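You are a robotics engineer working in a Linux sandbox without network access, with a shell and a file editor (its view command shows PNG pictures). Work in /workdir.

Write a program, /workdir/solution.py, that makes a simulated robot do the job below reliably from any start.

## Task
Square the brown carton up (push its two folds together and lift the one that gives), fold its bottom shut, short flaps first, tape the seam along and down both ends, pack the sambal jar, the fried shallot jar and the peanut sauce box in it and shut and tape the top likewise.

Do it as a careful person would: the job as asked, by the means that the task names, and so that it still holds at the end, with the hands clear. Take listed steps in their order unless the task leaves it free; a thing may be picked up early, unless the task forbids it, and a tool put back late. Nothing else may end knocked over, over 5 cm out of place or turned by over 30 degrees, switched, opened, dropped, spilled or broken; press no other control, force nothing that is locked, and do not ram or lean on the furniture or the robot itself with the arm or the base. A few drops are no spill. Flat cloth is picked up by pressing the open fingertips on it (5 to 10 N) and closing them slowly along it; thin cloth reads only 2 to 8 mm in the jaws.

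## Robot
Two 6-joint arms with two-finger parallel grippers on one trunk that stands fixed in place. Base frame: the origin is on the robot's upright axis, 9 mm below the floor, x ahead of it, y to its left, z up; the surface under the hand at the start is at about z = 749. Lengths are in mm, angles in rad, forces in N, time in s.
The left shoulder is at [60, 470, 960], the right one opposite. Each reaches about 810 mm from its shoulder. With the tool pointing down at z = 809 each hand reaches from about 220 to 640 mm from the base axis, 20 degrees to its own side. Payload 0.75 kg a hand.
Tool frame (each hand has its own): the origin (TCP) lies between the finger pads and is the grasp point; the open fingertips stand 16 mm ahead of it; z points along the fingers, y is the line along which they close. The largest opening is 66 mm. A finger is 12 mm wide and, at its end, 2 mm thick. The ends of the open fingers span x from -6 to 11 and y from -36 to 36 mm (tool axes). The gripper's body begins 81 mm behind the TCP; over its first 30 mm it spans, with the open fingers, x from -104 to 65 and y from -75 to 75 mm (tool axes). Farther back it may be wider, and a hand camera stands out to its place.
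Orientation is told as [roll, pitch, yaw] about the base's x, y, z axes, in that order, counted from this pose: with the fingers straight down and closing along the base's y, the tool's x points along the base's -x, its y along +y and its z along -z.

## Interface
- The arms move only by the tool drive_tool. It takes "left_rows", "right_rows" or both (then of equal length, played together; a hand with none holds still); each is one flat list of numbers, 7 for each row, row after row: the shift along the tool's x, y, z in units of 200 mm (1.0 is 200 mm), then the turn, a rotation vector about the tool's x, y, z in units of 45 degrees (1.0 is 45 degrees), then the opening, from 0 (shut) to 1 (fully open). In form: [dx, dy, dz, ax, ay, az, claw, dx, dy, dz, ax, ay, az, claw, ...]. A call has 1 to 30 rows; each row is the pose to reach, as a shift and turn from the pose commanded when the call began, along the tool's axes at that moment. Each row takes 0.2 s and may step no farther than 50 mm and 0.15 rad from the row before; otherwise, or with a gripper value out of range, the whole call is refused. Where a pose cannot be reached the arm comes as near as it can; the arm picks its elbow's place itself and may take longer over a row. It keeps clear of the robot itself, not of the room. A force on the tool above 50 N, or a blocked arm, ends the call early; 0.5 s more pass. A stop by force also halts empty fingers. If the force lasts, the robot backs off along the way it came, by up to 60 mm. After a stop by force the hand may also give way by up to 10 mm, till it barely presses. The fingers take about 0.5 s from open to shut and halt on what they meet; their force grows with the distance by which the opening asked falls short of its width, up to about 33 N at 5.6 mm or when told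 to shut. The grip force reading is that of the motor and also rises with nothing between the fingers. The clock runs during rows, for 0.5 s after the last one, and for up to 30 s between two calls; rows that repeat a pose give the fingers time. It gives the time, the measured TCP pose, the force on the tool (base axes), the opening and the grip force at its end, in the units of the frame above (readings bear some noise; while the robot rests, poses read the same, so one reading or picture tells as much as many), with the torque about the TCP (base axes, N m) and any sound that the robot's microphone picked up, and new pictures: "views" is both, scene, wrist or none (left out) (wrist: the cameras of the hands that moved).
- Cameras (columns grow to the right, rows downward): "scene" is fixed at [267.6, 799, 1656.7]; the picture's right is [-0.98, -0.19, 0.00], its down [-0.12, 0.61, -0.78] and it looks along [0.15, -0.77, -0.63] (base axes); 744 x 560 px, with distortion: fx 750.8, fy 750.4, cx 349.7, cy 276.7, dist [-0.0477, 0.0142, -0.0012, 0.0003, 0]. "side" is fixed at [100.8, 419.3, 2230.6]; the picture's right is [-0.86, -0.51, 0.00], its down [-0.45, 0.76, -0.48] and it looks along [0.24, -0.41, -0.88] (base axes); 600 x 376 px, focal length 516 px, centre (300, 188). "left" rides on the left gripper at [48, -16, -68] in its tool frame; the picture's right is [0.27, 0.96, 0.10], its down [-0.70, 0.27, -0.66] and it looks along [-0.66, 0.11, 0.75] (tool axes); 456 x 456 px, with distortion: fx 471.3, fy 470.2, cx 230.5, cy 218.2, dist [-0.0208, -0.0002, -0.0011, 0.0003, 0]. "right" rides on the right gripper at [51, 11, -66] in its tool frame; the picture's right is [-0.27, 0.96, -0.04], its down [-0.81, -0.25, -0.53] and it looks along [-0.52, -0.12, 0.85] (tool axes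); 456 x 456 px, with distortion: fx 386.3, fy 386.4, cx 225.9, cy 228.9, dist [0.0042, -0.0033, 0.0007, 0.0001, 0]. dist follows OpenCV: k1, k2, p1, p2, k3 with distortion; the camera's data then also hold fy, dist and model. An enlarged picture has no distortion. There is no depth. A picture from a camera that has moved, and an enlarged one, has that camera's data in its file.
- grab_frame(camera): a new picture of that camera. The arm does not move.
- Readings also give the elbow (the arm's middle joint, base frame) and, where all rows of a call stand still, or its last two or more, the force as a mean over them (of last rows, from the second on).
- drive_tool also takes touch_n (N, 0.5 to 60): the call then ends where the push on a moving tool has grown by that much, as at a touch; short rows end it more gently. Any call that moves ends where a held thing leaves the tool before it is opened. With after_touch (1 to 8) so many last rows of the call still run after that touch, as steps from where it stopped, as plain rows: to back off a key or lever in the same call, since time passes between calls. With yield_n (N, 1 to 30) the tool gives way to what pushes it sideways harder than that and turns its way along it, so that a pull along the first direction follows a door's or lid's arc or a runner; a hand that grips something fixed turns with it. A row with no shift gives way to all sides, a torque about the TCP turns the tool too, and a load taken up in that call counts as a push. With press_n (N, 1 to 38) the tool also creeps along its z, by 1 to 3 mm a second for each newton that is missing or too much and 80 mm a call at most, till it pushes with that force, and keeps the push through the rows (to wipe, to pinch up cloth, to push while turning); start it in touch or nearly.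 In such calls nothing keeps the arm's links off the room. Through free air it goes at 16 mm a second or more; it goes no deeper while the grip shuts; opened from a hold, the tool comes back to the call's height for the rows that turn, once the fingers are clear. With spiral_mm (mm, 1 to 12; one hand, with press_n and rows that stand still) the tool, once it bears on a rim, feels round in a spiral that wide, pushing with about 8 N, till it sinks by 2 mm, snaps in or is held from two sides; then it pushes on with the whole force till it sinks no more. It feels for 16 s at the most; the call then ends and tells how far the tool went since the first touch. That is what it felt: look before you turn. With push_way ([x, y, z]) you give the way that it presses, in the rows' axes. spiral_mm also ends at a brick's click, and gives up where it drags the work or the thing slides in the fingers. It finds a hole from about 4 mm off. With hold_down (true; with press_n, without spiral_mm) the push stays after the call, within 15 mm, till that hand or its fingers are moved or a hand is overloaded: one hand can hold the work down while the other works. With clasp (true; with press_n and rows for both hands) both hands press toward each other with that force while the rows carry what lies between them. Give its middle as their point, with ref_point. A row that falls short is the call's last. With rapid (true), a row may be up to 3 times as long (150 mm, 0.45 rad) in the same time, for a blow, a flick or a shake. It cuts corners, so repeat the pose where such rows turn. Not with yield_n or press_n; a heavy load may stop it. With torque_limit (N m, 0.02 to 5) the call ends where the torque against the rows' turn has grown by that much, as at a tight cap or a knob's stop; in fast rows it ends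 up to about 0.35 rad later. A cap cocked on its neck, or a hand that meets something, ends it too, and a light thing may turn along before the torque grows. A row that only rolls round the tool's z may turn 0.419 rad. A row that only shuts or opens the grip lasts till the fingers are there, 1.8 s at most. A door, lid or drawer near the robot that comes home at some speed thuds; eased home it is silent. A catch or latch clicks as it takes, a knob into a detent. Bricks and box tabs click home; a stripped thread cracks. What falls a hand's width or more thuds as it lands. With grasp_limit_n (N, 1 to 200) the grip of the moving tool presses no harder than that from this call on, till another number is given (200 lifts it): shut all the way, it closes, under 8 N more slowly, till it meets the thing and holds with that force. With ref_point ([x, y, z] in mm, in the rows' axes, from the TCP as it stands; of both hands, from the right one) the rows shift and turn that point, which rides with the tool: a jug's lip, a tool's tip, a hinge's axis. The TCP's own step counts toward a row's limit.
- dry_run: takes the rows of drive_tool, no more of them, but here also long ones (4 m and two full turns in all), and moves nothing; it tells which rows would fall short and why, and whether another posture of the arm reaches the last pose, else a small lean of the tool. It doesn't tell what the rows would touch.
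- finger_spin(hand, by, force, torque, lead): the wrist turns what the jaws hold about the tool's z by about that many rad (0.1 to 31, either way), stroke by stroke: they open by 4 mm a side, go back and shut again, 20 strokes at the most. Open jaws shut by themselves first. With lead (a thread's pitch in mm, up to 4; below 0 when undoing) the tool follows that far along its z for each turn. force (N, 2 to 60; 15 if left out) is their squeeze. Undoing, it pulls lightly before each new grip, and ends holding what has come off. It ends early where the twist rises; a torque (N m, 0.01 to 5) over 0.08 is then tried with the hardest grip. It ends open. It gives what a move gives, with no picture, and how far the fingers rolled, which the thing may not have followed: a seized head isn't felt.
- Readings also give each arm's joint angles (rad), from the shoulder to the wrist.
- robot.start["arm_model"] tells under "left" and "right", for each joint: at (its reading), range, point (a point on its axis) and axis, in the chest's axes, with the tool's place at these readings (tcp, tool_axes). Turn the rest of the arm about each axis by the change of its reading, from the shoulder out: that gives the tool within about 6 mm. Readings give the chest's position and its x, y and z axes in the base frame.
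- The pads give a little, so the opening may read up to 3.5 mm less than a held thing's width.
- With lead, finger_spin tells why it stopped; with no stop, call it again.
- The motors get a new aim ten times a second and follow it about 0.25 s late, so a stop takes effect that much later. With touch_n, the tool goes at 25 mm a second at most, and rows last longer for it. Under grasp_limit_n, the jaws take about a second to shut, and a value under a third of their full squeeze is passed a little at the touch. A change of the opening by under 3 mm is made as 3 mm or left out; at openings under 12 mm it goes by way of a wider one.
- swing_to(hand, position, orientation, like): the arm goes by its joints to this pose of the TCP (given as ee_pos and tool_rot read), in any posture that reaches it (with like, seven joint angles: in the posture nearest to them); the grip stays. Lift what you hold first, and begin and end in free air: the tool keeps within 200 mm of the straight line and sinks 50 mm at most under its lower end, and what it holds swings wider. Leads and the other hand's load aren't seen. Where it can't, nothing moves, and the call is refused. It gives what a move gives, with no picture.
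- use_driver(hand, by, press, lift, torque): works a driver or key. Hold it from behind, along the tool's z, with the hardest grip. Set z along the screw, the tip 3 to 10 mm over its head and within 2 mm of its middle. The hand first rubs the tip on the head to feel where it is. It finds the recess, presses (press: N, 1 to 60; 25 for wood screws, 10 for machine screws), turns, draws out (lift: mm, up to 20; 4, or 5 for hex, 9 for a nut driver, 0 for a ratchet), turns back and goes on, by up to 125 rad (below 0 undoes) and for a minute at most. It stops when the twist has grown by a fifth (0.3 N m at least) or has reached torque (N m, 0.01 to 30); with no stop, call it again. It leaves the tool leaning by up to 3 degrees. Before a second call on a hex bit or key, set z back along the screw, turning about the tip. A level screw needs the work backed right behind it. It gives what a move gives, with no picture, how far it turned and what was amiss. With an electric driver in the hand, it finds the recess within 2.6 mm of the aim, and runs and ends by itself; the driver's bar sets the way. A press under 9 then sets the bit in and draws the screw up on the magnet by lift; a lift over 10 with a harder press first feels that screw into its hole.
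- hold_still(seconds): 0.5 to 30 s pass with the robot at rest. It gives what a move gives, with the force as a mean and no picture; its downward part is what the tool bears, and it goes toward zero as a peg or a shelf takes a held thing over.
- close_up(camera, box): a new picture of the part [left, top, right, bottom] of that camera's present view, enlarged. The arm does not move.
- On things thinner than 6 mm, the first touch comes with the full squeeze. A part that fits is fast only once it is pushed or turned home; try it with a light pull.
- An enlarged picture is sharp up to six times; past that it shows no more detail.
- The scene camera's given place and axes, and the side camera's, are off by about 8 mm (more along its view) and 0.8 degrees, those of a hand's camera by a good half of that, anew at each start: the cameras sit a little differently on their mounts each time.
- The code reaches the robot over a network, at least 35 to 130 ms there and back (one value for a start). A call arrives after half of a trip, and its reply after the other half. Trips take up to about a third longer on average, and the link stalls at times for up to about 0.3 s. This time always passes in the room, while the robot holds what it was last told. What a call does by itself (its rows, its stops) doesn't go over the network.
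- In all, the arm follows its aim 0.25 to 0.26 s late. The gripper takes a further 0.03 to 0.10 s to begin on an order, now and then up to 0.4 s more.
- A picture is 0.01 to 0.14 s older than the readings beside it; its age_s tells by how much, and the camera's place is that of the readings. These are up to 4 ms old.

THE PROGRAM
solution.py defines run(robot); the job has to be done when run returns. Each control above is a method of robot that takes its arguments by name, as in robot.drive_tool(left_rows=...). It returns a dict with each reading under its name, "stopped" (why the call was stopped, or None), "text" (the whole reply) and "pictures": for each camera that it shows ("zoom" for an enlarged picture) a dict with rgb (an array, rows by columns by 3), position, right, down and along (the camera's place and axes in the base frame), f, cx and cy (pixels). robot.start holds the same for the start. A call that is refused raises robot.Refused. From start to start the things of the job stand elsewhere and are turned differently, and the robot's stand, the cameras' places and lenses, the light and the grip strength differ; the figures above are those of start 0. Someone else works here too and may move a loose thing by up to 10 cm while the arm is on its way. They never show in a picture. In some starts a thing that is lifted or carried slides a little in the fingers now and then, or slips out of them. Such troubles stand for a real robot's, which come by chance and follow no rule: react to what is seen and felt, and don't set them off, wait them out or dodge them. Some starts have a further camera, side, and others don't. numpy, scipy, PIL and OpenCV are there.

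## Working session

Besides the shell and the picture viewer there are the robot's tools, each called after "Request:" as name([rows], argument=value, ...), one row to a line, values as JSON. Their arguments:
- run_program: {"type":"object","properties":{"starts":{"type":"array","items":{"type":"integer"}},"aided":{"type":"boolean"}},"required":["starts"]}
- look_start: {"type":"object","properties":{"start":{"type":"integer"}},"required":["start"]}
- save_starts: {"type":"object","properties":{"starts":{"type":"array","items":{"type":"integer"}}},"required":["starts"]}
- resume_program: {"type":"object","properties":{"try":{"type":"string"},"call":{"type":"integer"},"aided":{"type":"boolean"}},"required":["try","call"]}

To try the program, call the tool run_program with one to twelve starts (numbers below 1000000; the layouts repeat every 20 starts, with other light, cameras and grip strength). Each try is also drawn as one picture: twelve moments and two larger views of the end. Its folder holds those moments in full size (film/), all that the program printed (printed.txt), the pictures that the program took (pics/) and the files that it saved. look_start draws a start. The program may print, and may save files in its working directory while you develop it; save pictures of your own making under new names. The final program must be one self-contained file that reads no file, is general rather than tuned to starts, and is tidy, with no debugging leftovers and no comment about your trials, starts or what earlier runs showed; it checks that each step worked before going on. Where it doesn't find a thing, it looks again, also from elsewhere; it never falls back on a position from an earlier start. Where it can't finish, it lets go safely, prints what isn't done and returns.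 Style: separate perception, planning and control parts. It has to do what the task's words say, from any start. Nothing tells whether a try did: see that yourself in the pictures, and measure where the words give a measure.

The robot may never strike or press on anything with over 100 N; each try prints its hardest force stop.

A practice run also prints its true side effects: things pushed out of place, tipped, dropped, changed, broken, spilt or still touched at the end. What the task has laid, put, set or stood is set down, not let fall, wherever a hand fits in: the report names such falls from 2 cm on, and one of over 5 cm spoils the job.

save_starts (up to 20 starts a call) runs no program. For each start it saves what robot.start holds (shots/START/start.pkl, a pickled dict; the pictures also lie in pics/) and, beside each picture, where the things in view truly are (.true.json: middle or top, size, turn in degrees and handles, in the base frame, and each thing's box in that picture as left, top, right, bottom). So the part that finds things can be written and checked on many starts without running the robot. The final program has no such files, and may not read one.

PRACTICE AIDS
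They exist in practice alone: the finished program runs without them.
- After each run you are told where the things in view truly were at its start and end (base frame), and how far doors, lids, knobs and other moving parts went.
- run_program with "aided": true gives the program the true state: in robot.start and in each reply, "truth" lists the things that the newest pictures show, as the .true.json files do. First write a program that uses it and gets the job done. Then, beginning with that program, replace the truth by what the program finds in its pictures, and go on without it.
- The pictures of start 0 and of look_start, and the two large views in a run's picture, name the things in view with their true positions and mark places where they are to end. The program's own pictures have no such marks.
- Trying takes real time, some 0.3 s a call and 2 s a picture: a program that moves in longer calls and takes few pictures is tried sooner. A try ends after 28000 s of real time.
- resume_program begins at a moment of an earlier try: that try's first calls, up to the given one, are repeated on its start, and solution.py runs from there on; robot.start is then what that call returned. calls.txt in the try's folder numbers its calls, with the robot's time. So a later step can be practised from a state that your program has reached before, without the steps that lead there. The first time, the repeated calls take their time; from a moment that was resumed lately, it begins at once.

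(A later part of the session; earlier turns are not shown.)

```bash
cd /workdir && cat src/e2_wire.py src/e2x_table.py && cat tmp/t1.py tmp/off.py
```

```text
# ======================================================================================
# Perception: finding things by their edges
# ======================================================================================

def placed(pose, edges):
    """Edges are rows of a point, a tangent and the outward normals of the two faces that meet there."""
    edges = edges @ pose[:3, :3].T
    edges[:, 0] += pose[:3, 3]
    return edges


@functools.cache
def cube_edges(counts):
    axes, rows = np.eye(3), []
    for i, a, b in itertools.product(range(3), (-1, 1), (-1, 1)):
        first, second = a * axes[i - 1], b * axes[i - 2]
        rows += [[first + second + t * axes[i], axes[i], first, second] for t in np.linspace(-1, 1, 2 * counts[i] + 1)[1::2]]
    return np.array(rows)


def box_edges(box, counts):
    edges = cube_edges(tuple(counts)).copy()
    edges[:, 0] *= box.half
    return placed(box.pose, edges)


def ring_edges(pose, centre, radius, count, top=True):
    """The rim of an upright cylinder's top, or else of its foot."""
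    out = spin(2, np.arange(count) * 2 * np.pi / count)[:, :3, 0]
    return placed(pose, np.stack([centre + radius * out, np.cross(UP, out), out, 0 * out + UP if top else out], 1))


class Wire:
    """Points on a thing's edges."""

    def __init__(self, thing):
        pose, self.solids = thing.pose, []
        if isinstance(thing, Carton):
            self.solids = thing.panels()
            parts = [box_edges(panel, (panel.half / 7).astype(int)) for panel in self.solids]
            for end, side in np.argwhere(np.abs(thing.flaps) < .4):      # an unbent crease hardly shows
                flap = 4 + 4 * end + side
                for part, sign in ((parts[side], 1), (parts[flap], -1)):
                    part[(sign * part[:, 2:] @ self.solids[flap].pose[:3, 2]).max(1) > .7, 2:] = 0
        elif isinstance(thing, Gun):
            self.solids = [Box(pose @ shift(Gun.ROLL + 29 * UP), vec(45, 45, 24))]
            parts = [ring_edges(pose, Gun.ROLL + 54 * UP, Gun.ROLL_RADIUS, 36),
                     ring_edges(pose, Gun.ROLL + 55 * UP, 37, 28),
                     ring_edges(pose, Gun.ROLLER + 26 * UP, Gun.ROLLER_RADIUS, 10),
                     box_edges(Box.spanning((-153, -28.5, 13), (-22, -7, 44), pose), (14, 2, 0))]
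        elif thing.round:
            lid, height = thing.LID * thing.size[0] / 2, thing.size[2]
            parts = [ring_edges(pose, height * UP, lid, 32), ring_edges(pose, (height - 13.5) * UP, lid, 20, top=False)]
        else:
            parts = [box_edges(thing.box(), (10, 6, 4))]
        edges = np.concatenate(parts)
        self.points, self.tangents, self.faces = edges[:, 0], edges[:, 1], edges[:, 2:]

    def seen(self, view, others=()):
        """Which points neither the thing itself nor some other boxes hide."""
        seen = (np.einsum("nfk,nk->nf", self.faces, unit(view.eye - self.points)) > .1).any(1)
        for box in (*self.solids, *others):
            seen &= ~box.hides(self.points + .4 * self.faces.sum(1), view.eye)
        return seen


def moved(thing, x, y, yaw):
    return replace(thing, pose=shift(x, y, 0) @ about(thing.pose[:3, 3], yaw * UP) @ thing.pose)


class Sight:
    """Some views of a place, in which things are looked for. Boxes round other things may be given."""

    def __init__(self, views, place, others=()):
        self.views, self.others, self.fields = views, others, {}
        self.pixels = [norm(view.eye - place) / view.focal[0] for view in views]

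    def _field(self, index, cell):
        if (index, cell) not in self.fields:
            view, scale = self.views[index], min(1, self.pixels[index] / cell)
            tones, room = (cv2.resize(image, None, fx=scale, fy=scale, interpolation=cv2.INTER_AREA)
                           for image in (view.tones(.5), np.float32(view.room > 1)))
            self.fields[index, cell] = edge_directions(tones, room > .99, .9), scale
        return self.fields[index, cell]

    def _likeness(self, index, wire, cell, offsets, every=1):
        """For each offset of a wire, how much of it lies on edges of a view, at a coarseness (mm)."""
        view = self.views[index]
        seen = np.flatnonzero(wire.seen(view, self.others))[::every]
        if not len(seen):
            return np.zeros(len(offsets))
        x, y = view.outline(wire.points[seen], wire.tangents[seen])[1].T
        directions, scale = self._field(index, cell)
        found = sample(directions, (view.project(wire.points[seen] + offsets[:, None]) + .5) * scale - .5)
        return (found * np.c_[x * x - y * y, 2 * x * y]).sum((1, 2))

    def likeness(self, thing, cell, toll=0.):
        """How much of a thing's edges the views have, less a toll for each edge point that they should show."""
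        wire = Wire(thing)
        return sum(self._likeness(index, wire, cell, np.zeros((1, 3)))[0] - toll * self._shown(index, wire)
                   for index in range(len(self.views)))

    def _shown(self, index, wire):
        return (wire.seen(self.views[index], self.others) & self.views[index].shows(wire.points, 4)).sum()

    def agreement(self, thing):
        """How well (up to 1) a thing's edges lie on those of the views; little, if few of them are shown."""
        wire, total, shown = Wire(thing), 0, 0
        for index, view in enumerate(self.views):
            slack = np.array(list(itertools.product((-1.2, 0, 1.2), repeat=2))) @ view.pose[:3, :2].T
            total += self._likeness(index, wire, 1.2, slack).max()
            shown += self._shown(index, wire)
        return total / max(shown, 24)

    def candidates(self, thing, half, yaws, cell, count):
        """The likeliest places for a thing within some half widths of where it is, turned by one of some angles."""
        offsets = Plan(np.zeros(3), half, 1.5 * cell).points.reshape(-1, 3)
        wires = [Wire(moved(thing, 0, 0, yaw)) for yaw in yaws]
        scores = np.array([sum(self._likeness(index, wire, cell, offsets, 1 + len(wire.points) // 400)
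                               for index in range(len(self.views))) for wire in wires])
        best, found = scores.max(0), []
        for _ in range(count):
            k = best.argmax()
            found.append(moved(thing, *offsets[k, :2], yaws[scores[:, k].argmax()]))
            best[norm(offsets - offsets[k]) < 5 * cell] = -np.inf
        return found

    def fit(self, make, doubt, reaches=(6, 4, 2.5, 2)):
        """The thing, made from unknowns with some doubt about zero, whose edges lie best on those of the views.

        Each view may be off by a little on its own.
        """
        count, scale = len(doubt), np.r_[doubt, [1.5] * 2 * len(self.views)]
        unknowns = 0 * scale

        def shifted(points, v):
            return [points + view.pose[:3, :2] @ step for view, step in zip(self.views, v[count:].reshape(-1, 2))]

        def misses(v):
            each = zip(found, shifted(Wire(make(v[:count])).points, v), self.pixels)
            return np.concatenate([edges.misses(points) * min(1, pixel / .7) for edges, points, pixel in each])

        for reach in reaches:
            wire = Wire(make(unknowns[:count]))
            found = [Edges(view, points, wire.tangents, max(2, round(reach / pixel)), wire.seen(view, self.others))
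                     for view, points, pixel in zip(self.views, shifted(wire.points, unknowns), self.pixels)]
            tight = np.r_[doubt, scale[count:] * min(1, (2.5 / reach) ** 3)]
            unknowns, _ = solve(misses, unknowns, tight, reach / 4, mean=0 * scale, rounds=1)
        return make(unknowns[:count])


def surest(sight, things, enough):
    """The thing that agrees best with the views, or None if it does not agree well enough."""
    score, thing = max(((sight.agreement(thing), thing) for thing in things), key=lambda pair: pair[0], default=(0, None))
    sight.score = score
    return thing if score > enough else None


def tint(views, points):
    """The red and the yellow tint at some points, as the views that show them have it."""
    found = [sample(view.tones(1), view.project(points))[view.shows(points)] for view in views]
    return np.concatenate(found)[:, 1:]


def fit_good(sight, good, doubt=3.):
    """A good fitted to the views, with some doubt (mm) about its size."""
    def make(v):
        wider = good.size * [1, 1, 0] * v[3] / good.size[1]
        return replace(moved(good, v[0], v[1], 0 if good.round else v[2]), size=good.size + wider + v[4] * UP)
    return sight.fit(make, vec(10, 10, .2, doubt, doubt), (4, 3, 2, 2))


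def find_jars(views, place, half):
    """Jars within some half widths of a place on the table, the surest first."""
    sight, found = Sight(views, place), []
    for height in (70, 75, 80):
        jar = Good("jar", shift(place), vec(54, 54, height), True)
        found += [fit_good(sight, there) for there in sight.candidates(jar, half, [0], 2.6, 4)]
    jars = []
    for score, jar in sorted(((sight.agreement(jar), jar) for jar in found), key=lambda pair: -pair[0]):
        if score > .58 and all(gap(jar.pose, other.pose)[0] > 45 for other in jars):
            jars.append(jar); jar.score = score
    return jars


def find_box(views, place, half):
    """The green box within some half widths of a place on the table, or None."""
    plan, green = Plan(place + 25 * UP, half, 5.), 0
    for view in views:
        _, red, yellow = np.moveaxis(view.tones(1), -1, 0)
        mask = np.float32((red < -.25) & (yellow > 0) & (view.room > 0))
        green = green + np.sqrt(cv2.GaussianBlur(plan.draw(view, mask), (0, 0), 5))
    place = plan.points.reshape(-1, 3)[np.argmax(green)] - 25 * UP
    sight, found = Sight(views, place), []
    box = Good("peanut sauce box", shift(place), vec(85, 50, 40), False)
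    for rough in sight.candidates(box, (36, 36), rad(np.arange(0, 180, 6)), 3, 2):
        for wider, higher in itertools.product((.94, 1, 1.06), (.95, 1.05)):
            sized = replace(rough, size=box.size * [wider, wider, higher])
            found.append(fit_good(sight, sight.candidates(sized, (12, 12), rad([-3, 0, 3]), 2, 1)[0]))
    return surest(sight, found, .6)


def fit_gun(sight, gun):
    return sight.fit(lambda v: moved(gun, *v), vec(10, 10, .1))


def find_gun(views, place, half):
    """The tape gun, found by its roll within some half widths of a place on the table, or None."""
    plan = Plan(place + 55 * UP, half, 3.)
    rims = np.concatenate([ring_edges(np.eye(4), 0, radius, 48) for radius in (37, Gun.ROLL_RADIUS)])
    _, roll, _ = plan.match(sum(plan.edge_field(view, 3) for view in views), edge_pattern(rims[:, 0], rims[:, 1]), [0])
    sight = Sight(views, roll[:3, 3])
    guns = [Gun(roll @ spin(2, yaw) @ shift(-Gun.ROLL - 55 * UP)) for yaw in rad(np.arange(0, 360, 2))]
    return surest(sight, [fit_gun(sight, max(guns, key=lambda gun: sight.likeness(gun, 3)))], .65)


def fit_carton(sight, carton):
    """The carton fitted to the views: its place and, as far as they are free, its skew and its upper flaps."""
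    def make(v):
        return replace(moved(carton, *v[:3]), skew=carton.skew + v[3], flaps=carton.flaps + [v[4:], np.zeros(4)])
    stiff = carton.skew > rad(80) or carton.flaps[UPPER].min() > rad(80)
    return sight.fit(make, np.r_[10, 10, .1, vec(.05, .1, .1, .1, .1) * (.02 if stiff else 1)], (7, 5, 3, 2, 2))


def reshaped(sight, carton):
    """The standing carton with each upper flap at the angle that suits the views best."""
    for side in (FAR, NEAR, 0, 2):
        options = []
        for change in rad(np.arange(-180, 180, 4)):
            flaps = carton.flaps.copy()
            flaps[UPPER, side] += change
            if abs(flaps[UPPER, side]) < rad(92) or not change:
                options.append((sight.likeness(replace(carton, flaps=flaps), 2, .15) - 4 * bool(change), flaps))
        carton = replace(carton, flaps=max(options, key=lambda option: option[0])[1])
    return carton


def find_carton(views, guesses, others):
    """The carton at or near one of some guesses of its state, or None."""
    sight = Sight(views, guesses[0].bounds().pose[:3, 3], others)
    for half, yaws, count in ((12, np.arange(-6, 7, 2), 1), (120, np.arange(-30, 31, 3), 2)):
        found = []
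        for guess in guesses:
            for rough in sight.candidates(guess, (half, half), rad(yaws), 4, count):
                found.append(fit_carton(sight, sight.candidates(rough, (6, 6), rad([-1.5, 0, 1.5]), 2, 1)[0]))
        carton = surest(sight, found, .4)
        if carton:
            return carton
    return None


# ======================================================================================
# Perception: the table, what else is on it, and the tape
# ======================================================================================

def find_table_corner(views, places):
    """Frame in the table's near left corner, given some places that are on it."""
    low, high = places[:, 0].min() - 260, places[:, 1].max()
    plan = Plan(vec(low + 360, high, places[0, 2]), (360, 560), 4.)
    directions = sum(plan.edge_field(view, 4) for view in views)
    points, tangents = segments([((0, 0, 0), (0, -600, 0)), ((0, 0, 0), (400, 0, 0))], 4)
    best = (-np.inf, None)
    for yaw in rad(np.arange(-24, 24.1, .5)):
        turned, cells = places @ spin(2, yaw)[:3, :3], plan.points @ spin(2, yaw)[:3, :3]
        outside = (cells[..., 0] < turned[:, 0].min() - 10) | (cells[..., 1] > turned[:, 1].max() + 35)
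        best = max(best, plan.match(directions * outside[..., None], edge_pattern(points, tangents), [yaw]), key=lambda m: m[0])
    return best[1]


def clutter_mask(view, place):
    """Where a view shows something with far more sharp edges than a table top has."""
    scale = min(1, norm(view.eye - place) / view.focal[0] / 2.5)
    tones = cv2.resize(view.tones(.5), None, fx=scale, fy=scale, interpolation=cv2.INTER_AREA)
    sharp = np.hypot(norm(cv2.Sobel(tones, -1, 1, 0)), norm(cv2.Sobel(tones, -1, 0, 1))) > .7
    mask = np.uint8(sharp)
    for operation, size in ((cv2.MORPH_CLOSE, 19), (cv2.MORPH_OPEN, 11)):
        mask = cv2.morphologyEx(mask, operation, cv2.getStructuringElement(cv2.MORPH_ELLIPSE, (size, size)))
    return cv2.resize(mask, view.room.shape[::-1])


def find_fixtures(views, corner, known):
    """Boxes round what else stands on the table: the space that looks cluttered in all views."""
    plan, heights = Plan(vec(520, -150, corner[2, 3]), (300, 800), 5.), np.arange(20, 260, 20)
    points = plan.points + heights[:, None, None, None] * UP
    cluttered, clear = 0, 0
    for view in views:
        shown = view.shows(points)
        looks = sample(clutter_mask(view, view.on_level(view.centre, corner[2, 3])), view.project(points)) > 0
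        free = np.ones(view.room.shape, np.uint8)
        for box in known:
            view.cover(free, box.corners(), np.full(8, 10.))
        cluttered, clear = cluttered + (shown & looks & (sample(free, view.project(points)) > 0)), clear + (shown & ~looks)
    filled = np.logical_and.accumulate((cluttered >= 2) & (cluttered > 3 * clear))
    on_table = apply(inv(corner), plan.points)
    foot = filled[0] & (on_table[..., 0] > 30) & (on_table[..., 1] < 0)
    count, labels = cv2.connectedComponents(cv2.morphologyEx(np.uint8(foot), cv2.MORPH_OPEN, np.ones((5, 5))))
    boxes = []
    for label in range(1, count):
        (x, y), (a, b), angle = cv2.minAreaRect(np.float32(plan.points[labels == label][:, :2]))
        height = heights[filled[:, labels == label].sum(0).max() - 1] + 20
        boxes.append(Box(planar(x, y, corner[2, 3], rad(angle)), vec(a / 2 + 5, b / 2 + 5, height)))
    return boxes
exec(open('/workdir/tmp/t2.py').read()); ims=[]
for p in sorted(glob.glob('/workdir/runs/05*/see*survey.pkl')):
  for drop in ('','side'):
    d=fetch(p); o=p.split('/')[3]; V=[v for v in d['views'] if v.camera!=drop]; z=d['scene'].table; t0=time.time()
    T=[tgood(d,n) for n in GOODS]; b=find_box(V,vec(480,120,z),(290,400))
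    sc=load(sorted(glob.glob(p[:p.rindex('/')]+'/state??.pkl'))[0][14:]).scene
    c=find_table_corner(V,np.array([t.pose[:3,3]*[1,1,0]+z*UP for t in T+[sc.carton,sc.gun]])); F=find_fixtures(V,c,[t.box() for t in T]+sc.gun.boxes()+[sc.carton.bounds()])
    print(o,'box',b and err(b,T[2],np.pi),ints(c[:2,3]),deg(heading(c[:,0])).round(1),f'{time.time()-t0:.0f}s'); ims.append(planpic(V,z,c,F))
sheet(ims[::2]+ims[1::2],7)
import pickle,os,numpy as np
os.makedirs('/tmp/mock',exist_ok=True); _p=print
exec(compile(open('/workdir/solution.py').read(),'/workdir/solution.py','exec')); print=lambda *a,f=0,**k:_p(*a,**k)
def load(path): return fetch('/workdir/runs/'+path)[0]
```

```bash
cd /workdir && cat src/c_control.py src/g_route.py
```

```text
# ======================================================================================
# Control
# ======================================================================================

class Stopped(Trouble):
    """The robot ended a move by itself."""


@dataclass
class Drive:
    """What one arm has been told."""
    goal: np.ndarray                 # the joint readings wished for
    sent: np.ndarray                 # the pose last commanded
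    claw: float = 1.
    way: np.ndarray = field(default_factory=lambda: np.zeros(6))     # each joint's last direction
    trim: np.ndarray = field(default_factory=lambda: np.zeros(6))    # learned from its lag
    push: np.ndarray = field(default_factory=lambda: np.zeros(3))    # force, in N
    point: tuple = (0, 0, FINGERTIP)                                 # where on the tool it acts
    load: tuple = (0., (0, 0, 0))
    held: np.ndarray = None          # spheres that cover what it holds, in the tool's frame


class Rig:
    """Drives both arms along joint paths, making up for their friction and sag."""

    ROW_TIME, MAX_ROWS = .2, 30

    def __init__(self, robot):
        self.robot = robot
        self.reading, self.sounds = robot.start, ""
        self.arms = {h: Arm(h, robot.start) for h in HANDS}
        self.drives = {h: Drive(self.joints(h), self.arms[h].read_pose(self.reading), self.opening(h) / OPENING)
                       for h in HANDS}

    def joints(self, hand):
        return self.arms[hand].read_joints(self.reading)

    def tool(self, hand):
        return self.arms[hand].tool(self.joints(hand))

    def tips(self, hand):
        return apply(self.tool(hand), FINGERTIP * UP)

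    def goal(self, hand):
        return self.arms[hand].tool(self.drives[hand].goal)

    def lag(self, hand):
        """How far the tool is from where it is wished."""
        return self.tips(hand) - apply(self.goal(hand), FINGERTIP * UP)

    def opening(self, hand):
        return float(np.clip(self.reading[hand + "_opening"], 0, OPENING))

    def wait(self, seconds):
        self.reading = self.robot.hold_still(seconds=seconds)

    def _command(self, hand, q):
        """The pose to command so that the joints come to read q."""
        arm, drive = self.arms[hand], self.drives[hand]
        step = q - drive.goal
        drive.way = np.clip(drive.way + step / .002, -1, 1)
        drive.trim = drive.trim * np.exp(-np.abs(step).max() / .6)
        drive.goal = q
        torque = arm.weight_torque(q, drive.load)
        ahead = drive.way * (arm.FRICTION + arm.LOAD_FRICTION * np.abs(torque)) - arm.SAG * torque + drive.trim
        if drive.push.any():
            ahead += arm.levers(q, drive.point) @ drive.push / arm.STIFFNESS
        return arm.tool(np.clip(q + ahead, arm.low + .003, arm.high - .003), ideal=True)

    def _send(self, rows, **options):
        """Play rows of (pose, claw) for each hand, splitting steps and calls that are too long."""
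        played = {h: [(self.drives[h].sent, None)] for h in rows}
        for row in zip(*rows.values()):
            last = [played[h][-1][0] for h in rows]
            parts = 1 + int(max(max(np.divide(gap(a, b), (48, .145))) for a, (b, _) in zip(last, row)))
            for hand, a, (b, claw) in zip(rows, last, row):
                played[hand] += [(blend(a, b, (i + 1) / parts), claw) for i in range(parts)]
        count = len(next(iter(played.values()))) - 1
        for chunk in np.array_split(np.arange(1, count + 1), -(-count // self.MAX_ROWS)):
            arguments = {}
            for hand in rows:
                back, flat = inv(self.drives[hand].sent), []
                for pose, claw in (played[hand][i] for i in chunk):
                    step = back @ pose
                    flat += [*(step[:3, 3] / 200), *(logm(step[:3, :3]) / rad(45)), claw]
                    self.drives[hand].sent, self.drives[hand].claw = pose, claw
                arguments[hand + "_rows"] = [float(v) for v in flat]
            self.reading = self.robot.drive_tool(**arguments, **options)
            self.sounds += str(self.reading.get("heard") or "")
            short = [line for line in self.reading["text"].splitlines() if "out of reach" in line]
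            if self.reading["stopped"] or short:
                for hand in rows:
                    self.restart(hand, known=bool(self.reading["stopped"]))
                raise Stopped(self.reading["stopped"] or short[0])

    def restart(self, hand, known=False):
        """Go on from where an arm has come to rest; unless its commanded pose is known to be that, command it anew."""
        arm, drive = self.arms[hand], self.drives[hand]
        drive.goal, drive.sent = self.joints(hand), arm.read_pose(self.reading)
        drive.way, drive.trim, drive.push = np.zeros(6), np.zeros(6), np.zeros(3)
        if not known:
            self.swing(hand, drive.goal)

    def swing(self, hand, q):
        """Take an arm by its joints to a posture close by; tells whether the robot did."""
        drive = self.drives[hand]
        before, pose = drive.goal, self._command(hand, q)
        try:
            self.reading = self.robot.swing_to(
                hand=hand, position=pose[:3, 3].tolist(), like=np.insert(q * self.arms[hand].sign, 2, 0).tolist(),
                orientation=Rotation.from_matrix(pose[:3, :3] @ TOOL_DOWN).as_euler("xyz").tolist())
        except self.robot.Refused:
            drive.goal = before
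            return False
        drive.sent = pose
        if self.reading["stopped"]:
            self.restart(hand, known=True)
            raise Stopped(self.reading["stopped"])
        return True

    def traverse(self, hand, path, speed):
        """Follow a joint path through free air. Rows cannot take the wrist through straight, so there it swings."""
        bent = np.flatnonzero(np.abs(path[:, 4]) > .16)
        bent = np.unique(np.r_[0, bent, len(path) - 1])
        first = 0
        for a, b in itertools.pairwise(bent):
            if b > a + 1 or path[a, 4] * path[b, 4] < 0:
                if a > first:
                    self.play({hand: path[first:a + 1]}, speed)
                first = b if self.swing(hand, path[b]) else a
        if first < len(path) - 1:
            self.play({hand: path[first:]}, speed)

    def play(self, paths, speed=150., push=None, opening=None, **options):
        """Move along joint paths (of equal length if both hands move), starting and ending gently.

        On the way, the force with which a hand pushes changes to the one given for it in push,
        and the fingers go to the opening, if one is given.
        """
        effort = 0
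        for hand, path in paths.items():
            poses = self.arms[hand].tool(path)
            distance, angle = gap(poses[:-1], poses[1:])
            turn = np.maximum(angle, .6 * np.abs(np.diff(path, axis=0)).max(1))
            effort = np.maximum(effort, np.maximum(distance / speed, turn / min(.65, speed / 180)))
        clock = np.r_[0, np.cumsum(effort + 1e-6)]
        forces = {h: (self.drives[h].push, (push or {}).get(h, self.drives[h].push)) for h in paths}
        count = int(np.ceil(max(clock[-1] / self.ROW_TIME, *(norm(b - a) / 4 for a, b in forces.values())))) + 2
        pace = np.minimum(np.minimum(np.arange(1, count + 1), np.arange(count, 0, -1)), 3)
        times = np.cumsum(pace) / pace.sum() * clock[-1]
        rows = {h: [] for h in paths}
        for hand, path in paths.items():
            samples = np.array([np.interp(times, clock, column) for column in np.transpose(path)]).T
            drive = self.drives[hand]
            claws = np.interp(times, clock[[0, -1]], (drive.claw, drive.claw if opening is None else opening / OPENING))
            for q, drive.push, claw in zip(samples, np.linspace(*forces[hand], count + 1)[1:], claws):
                rows[hand].append((self._command(hand, q), claw))
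        self._send(rows, **options)

    def lines(self, ways):
        """Joint paths of equal length that take each hand straight through its poses."""
        legs = {h: [self.drives[h].goal[None]] for h in ways}
        for poses in zip(*ways.values(), strict=True):
            found = [self.arms[h].follow(legs[h][-1][-1], [pose]) for h, pose in zip(ways, poses)]
            for hand, path in zip(ways, found):
                if path is None:
                    raise Trouble(f"a way of the {hand} hand is out of its reach")
            share = np.linspace(0, 1, max(map(len, found)))[1:]
            for hand, path in zip(ways, found):
                legs[hand].append(np.array([np.interp(share, np.linspace(0, 1, len(path)), c) for c in path.T]).T)
        return {h: np.concatenate(leg) for h, leg in legs.items()}

    def move(self, ways, speed=100., settle=False, **options):
        """Take each hand straight to a pose, or through a list of poses."""
        self.play(self.lines({h: w if isinstance(w, list) else [w] for h, w in ways.items()}), speed, **options)
        if settle:
            self.settle(*ways)

    def move_by(self, hand, step, speed=100., **options):
        self.move({hand: shift(step) @ self.goal(hand)}, speed, **options)

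    def press(self, forces):
        """Change the force with which hands push, where they are."""
        self.play({h: np.array([self.drives[h].goal] * 2) for h in forces}, push=forces)

    def settle(self, *hands, within=1.2):
        """In free air, work off what the joints still lag."""
        for _ in range(4):
            rows = {}
            for hand in hands:
                drive = self.drives[hand]
                distance, angle = gap(self.tool(hand), self.goal(hand))
                if max(distance, 150 * angle) > within:
                    lag = drive.goal - self.joints(hand)
                    off = np.abs(lag) > .0012
                    drive.trim = np.clip(drive.trim + .85 * lag * off, -.05, .05)
                    drive.way = np.where(off, np.sign(lag), drive.way)
                    rows[hand] = [(self._command(hand, drive.goal), drive.claw)] * 2
            if not rows:
                return
            self._send(rows)

    def relax(self, *hands):
        self.press({hand: np.zeros(3) for hand in hands})

    def _fingers(self, hand, opening, force, rows):
        self._send({hand: [(self.drives[hand].sent, opening / OPENING)] * rows}, grasp_limit_n=force)

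    def open(self, hand, opening):
        if abs(opening - self.drives[hand].claw * OPENING) > 1:
            self._fingers(hand, opening, 200, 4)

    def grip(self, hand, force=200):
        """Shut the fingers with at most a force; gives the width of what they hold."""
        self._fingers(hand, 0, force, 8)
        return self.opening(hand)

    def take(self, hand, spheres, mass, balance, point=None):
        """From now on a hand bears a thing: its spheres, mass, centre of mass and the point at which it pushes."""
        drive, back = self.drives[hand], inv(self.goal(hand))
        drive.held = np.c_[apply(back, spheres[:, :3]), spheres[:, 3]]
        drive.load = mass, apply(back, balance)
        drive.point = apply(back, balance if point is None else point)

    def check_hold(self, hand, width):
        if self.opening(hand) < width - 8:
            raise Trouble(f"the {hand} hand has lost what it held")

    def release(self, hand, opening):
        drive = self.drives[hand]
        drive.held, drive.load, drive.point = None, Drive.load, Drive.point
        self.relax(hand)
        self.open(hand, opening)

# ======================================================================================
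# Planning: clearance and routes through free air
# ======================================================================================

ROOM = [Box.spanning((-400, -700, 0), (182, 700, 838)),          # the robot's own trunk
        Box.spanning((-900, -2000, 0), (-130, 2000, 3000)),
        Box.spanning((-900, -2000, 1480), (2000, 2000, 3000)),
        Box.spanning((-900, -2000, 0), (2000, -870, 3000)),
        Box.spanning((-900, 870, 0), (2000, 2000, 3000))]


class Space:
    """What one arm has to keep clear of: boxes, and the other arm in a posture."""

    ARM_GAP = 15.

    def __init__(self, rig, hand, boxes, other=None, opening=None, held=None):
        self.arm, drive, rest = rig.arms[hand], rig.drives[hand], rig.drives[OTHER[hand]]
        self.boxes = ROOM + list(boxes)
        self.opening = rig.opening(hand) if opening is None else opening
        self.held = drive.held if held is None else held
        centres, radii = rig.arms[OTHER[hand]].spheres(rest.goal if other is None else other,
                                                       rig.opening(OTHER[hand]), rest.held)
        self.other = centres[0], radii + self.ARM_GAP

    def clearances(self, postures):
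        """For each posture, how far each of the arm's spheres is from anything."""
        centres, radii = self.arm.spheres(postures, self.opening, self.held)
        others, sizes = self.other
        square = (centres ** 2).sum(-1)[..., None] - 2 * centres @ others.T + (others ** 2).sum(-1)
        nearest = (np.sqrt(np.maximum(square, 0)) - sizes).min(-1)
        for box in self.boxes:
            nearest = np.minimum(nearest, box.distance(centres))
        return nearest - radii

    def clearance(self, postures):
        return self.clearances(postures).min()

    def rate(self, poses, room=20.):
        """How well the arm can go through some poses (up to 1; below 0, not at all), and in which posture it begins.

        The rating falls near the joints' ends and with less room than this round the arm.
        """
        best = (-np.inf, None)
        for q in self.arm.postures(poses[0]):
            path = self.arm.follow(q, poses[1:], 30.)
            if path is not None and self.arm.unfolded(path).all():
                ease = min(self.arm.leeway(path).min() / .3, self.clearance(path) / room, 1)
                if ease * (1 if q[4] > 0 else .7) > best[0]:
                    best = (ease * (1 if q[4] > 0 else .7), q)
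        return best

    def route(self, start, goal, margin=25.):
        """A joint path that keeps the margin, or near its ends as much as they have themselves."""
        ends = np.array([start, goal])
        at_ends = self.clearances(ends)
        places = self.arm.spheres(ends, self.opening, self.held)[0]
        weights = vec(600, 600, 450, 250, 300, 150) + (0 if self.held is None else 100)

        def line(a, b):
            return np.linspace(a, b, int(norm((b - a) * weights) / 22) + 2)

        def free(a, b):
            path = line(a, b)
            for postures in (path[4::8], path):
                if len(postures):
                    centres = self.arm.spheres(postures, self.opening, self.held)[0]
                    need = np.minimum(*(c - 1.5 + .2 * norm(centres - p) for c, p in zip(at_ends, places)))
                    if (self.clearances(postures) < np.minimum(need, margin)).any():
                        return False
                    if not self.arm.unfolded(postures).all():
                        return False
            return True

        corners = [start, goal] if free(start, goal) else self._search(start, goal, free, weights)
        return np.concatenate([line(a, b) for a, b in itertools.pairwise(corners)])

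    def _search(self, start, goal, free, weights):
        """Corners of a free path, from two random trees grown toward each other."""
        random = np.random.default_rng(0)
        spread = vec(.5, .7, .7, .8, .7, .6)
        low = np.maximum(np.minimum(start, goal) - spread, np.maximum(self.arm.low + .05, [-9, -9, .4, -9, -9, -9]))
        high = np.minimum(np.maximum(start, goal) + spread, self.arm.high - .05)
        low[4] = max(low[4], min(.25, start[4], goal[4]))
        trees = [[[start]], [[goal]]]
        for tree in trees:
            pose = self.arm.tool(tree[0][0])
            for away, distance in itertools.product((UP, -pose[:3, 2]), (50, 120)):
                q = self.arm.joints(shift(distance * away) @ pose, tree[0][0])
                if q is not None and free(tree[0][0], q):
                    tree.append(tree[0] + [q])

        def nearest(tree, q):
            return min(tree, key=lambda branch: norm((branch[-1] - q) * weights))

        for turn in range(2500):
            target = random.uniform(low, high)
            branch = nearest(trees[turn % 2], target)
            q = branch[-1] + (target - branch[-1]) * min(1, random.uniform(40, 300) / norm((target - branch[-1]) * weights))
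            if not free(branch[-1], q):
                continue
            trees[turn % 2].append(branch + [q])
            meeting = nearest(trees[1 - turn % 2], q)
            if free(q, meeting[-1]):
                corners = (branch + [q] + meeting[::-1])[::-1 if turn % 2 else 1]
                for _ in range(50):
                    (i, a), (j, b) = (divmod(t, 1) for t in np.sort(random.uniform(0, len(corners) - 1, 2)))
                    i, j = int(i), int(j)
                    a, b = (corners[k] + t * (corners[k + 1] - corners[k]) for k, t in ((i, a), (j, b)))
                    if i < j and free(a, b):
                        corners = corners[:i + 1] + [a, b] + corners[j + 1:]
                return corners
        raise Trouble(f"the {self.arm.hand} arm finds no free way")


def travel(rig, hand, posture, boxes, speed=220.):
    """Take an arm through free air to a posture."""
    if np.abs(posture - rig.drives[hand].goal).max() > 1e-3:
        rig.traverse(hand, Space(rig, hand, boxes).route(rig.drives[hand].goal, posture), speed)


def viewpoint(cameras, space, target, ray, distance):
    """A free posture in which a hand's camera looks at a point, as nearly as can be along a ray and from a distance."""
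    random, arm = np.random.default_rng(0), space.arm
    back, upright = inv(cameras.mount(arm.hand)), UP + unit(level(target - arm.shoulder))
    for spread in np.linspace(0, 1, 600):
        look = unit(ray + .4 * spread * random.normal(size=3))
        camera = frame(aim(look, y=upright + 8 * spread * random.normal(size=3)),
                       target - distance * (1 + .2 * spread * random.normal()) * look)
        q = arm.joints(camera @ spin(0, -.1) @ back)
        if q is not None and arm.leeway(q) > .12 and abs(q[3]) < 1.9 and arm.unfolded(q) and space.clearance(q) > 40:
            return q
    raise Trouble(f"the {arm.hand} hand finds no place to look from")


def viewpoints(cameras, space, target, distances, count, seed=0, steepest=-.6):
    """Random free postures in which a hand's camera looks at a point from above."""
    random, arm, found = np.random.default_rng(seed), space.arm, []
    back = inv(cameras.mount(arm.hand))
    for _ in range(60 * count):
        ray = unit(random.normal(size=3))
        if ray[2] > steepest:
            continue
        camera = frame(aim(ray, x=random.normal(size=3)), target - random.uniform(*distances) * ray)
        q = arm.joints(camera @ spin(0, -.1) @ back)
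        if q is not None and arm.leeway(q) > .12 and abs(q[3]) < 1.7 and abs(q[5]) < 2.2 \
                and arm.unfolded(q) and space.clearance(q) > 45:
            found.append(q)
            if len(found) == count:
                break
    return np.reshape(found, (-1, 6))


def most_varied(postures, count, first):
    """Some postures that differ most from each other, in an order that keeps the ways short."""
    weights = vec(1.5, 1.5, 1.5, 1, 1.5, .7)
    chosen = list(postures[:1])
    while len(chosen) < min(count, len(postures)):
        chosen.append(max(postures, key=lambda q: norm((np.array(chosen) - q) * weights).min()))
    tour = [first]
    while chosen:
        tour.append(chosen.pop(int(np.argmin(norm(np.array(chosen) - tour[-1])))))
    return tour[1:]
```

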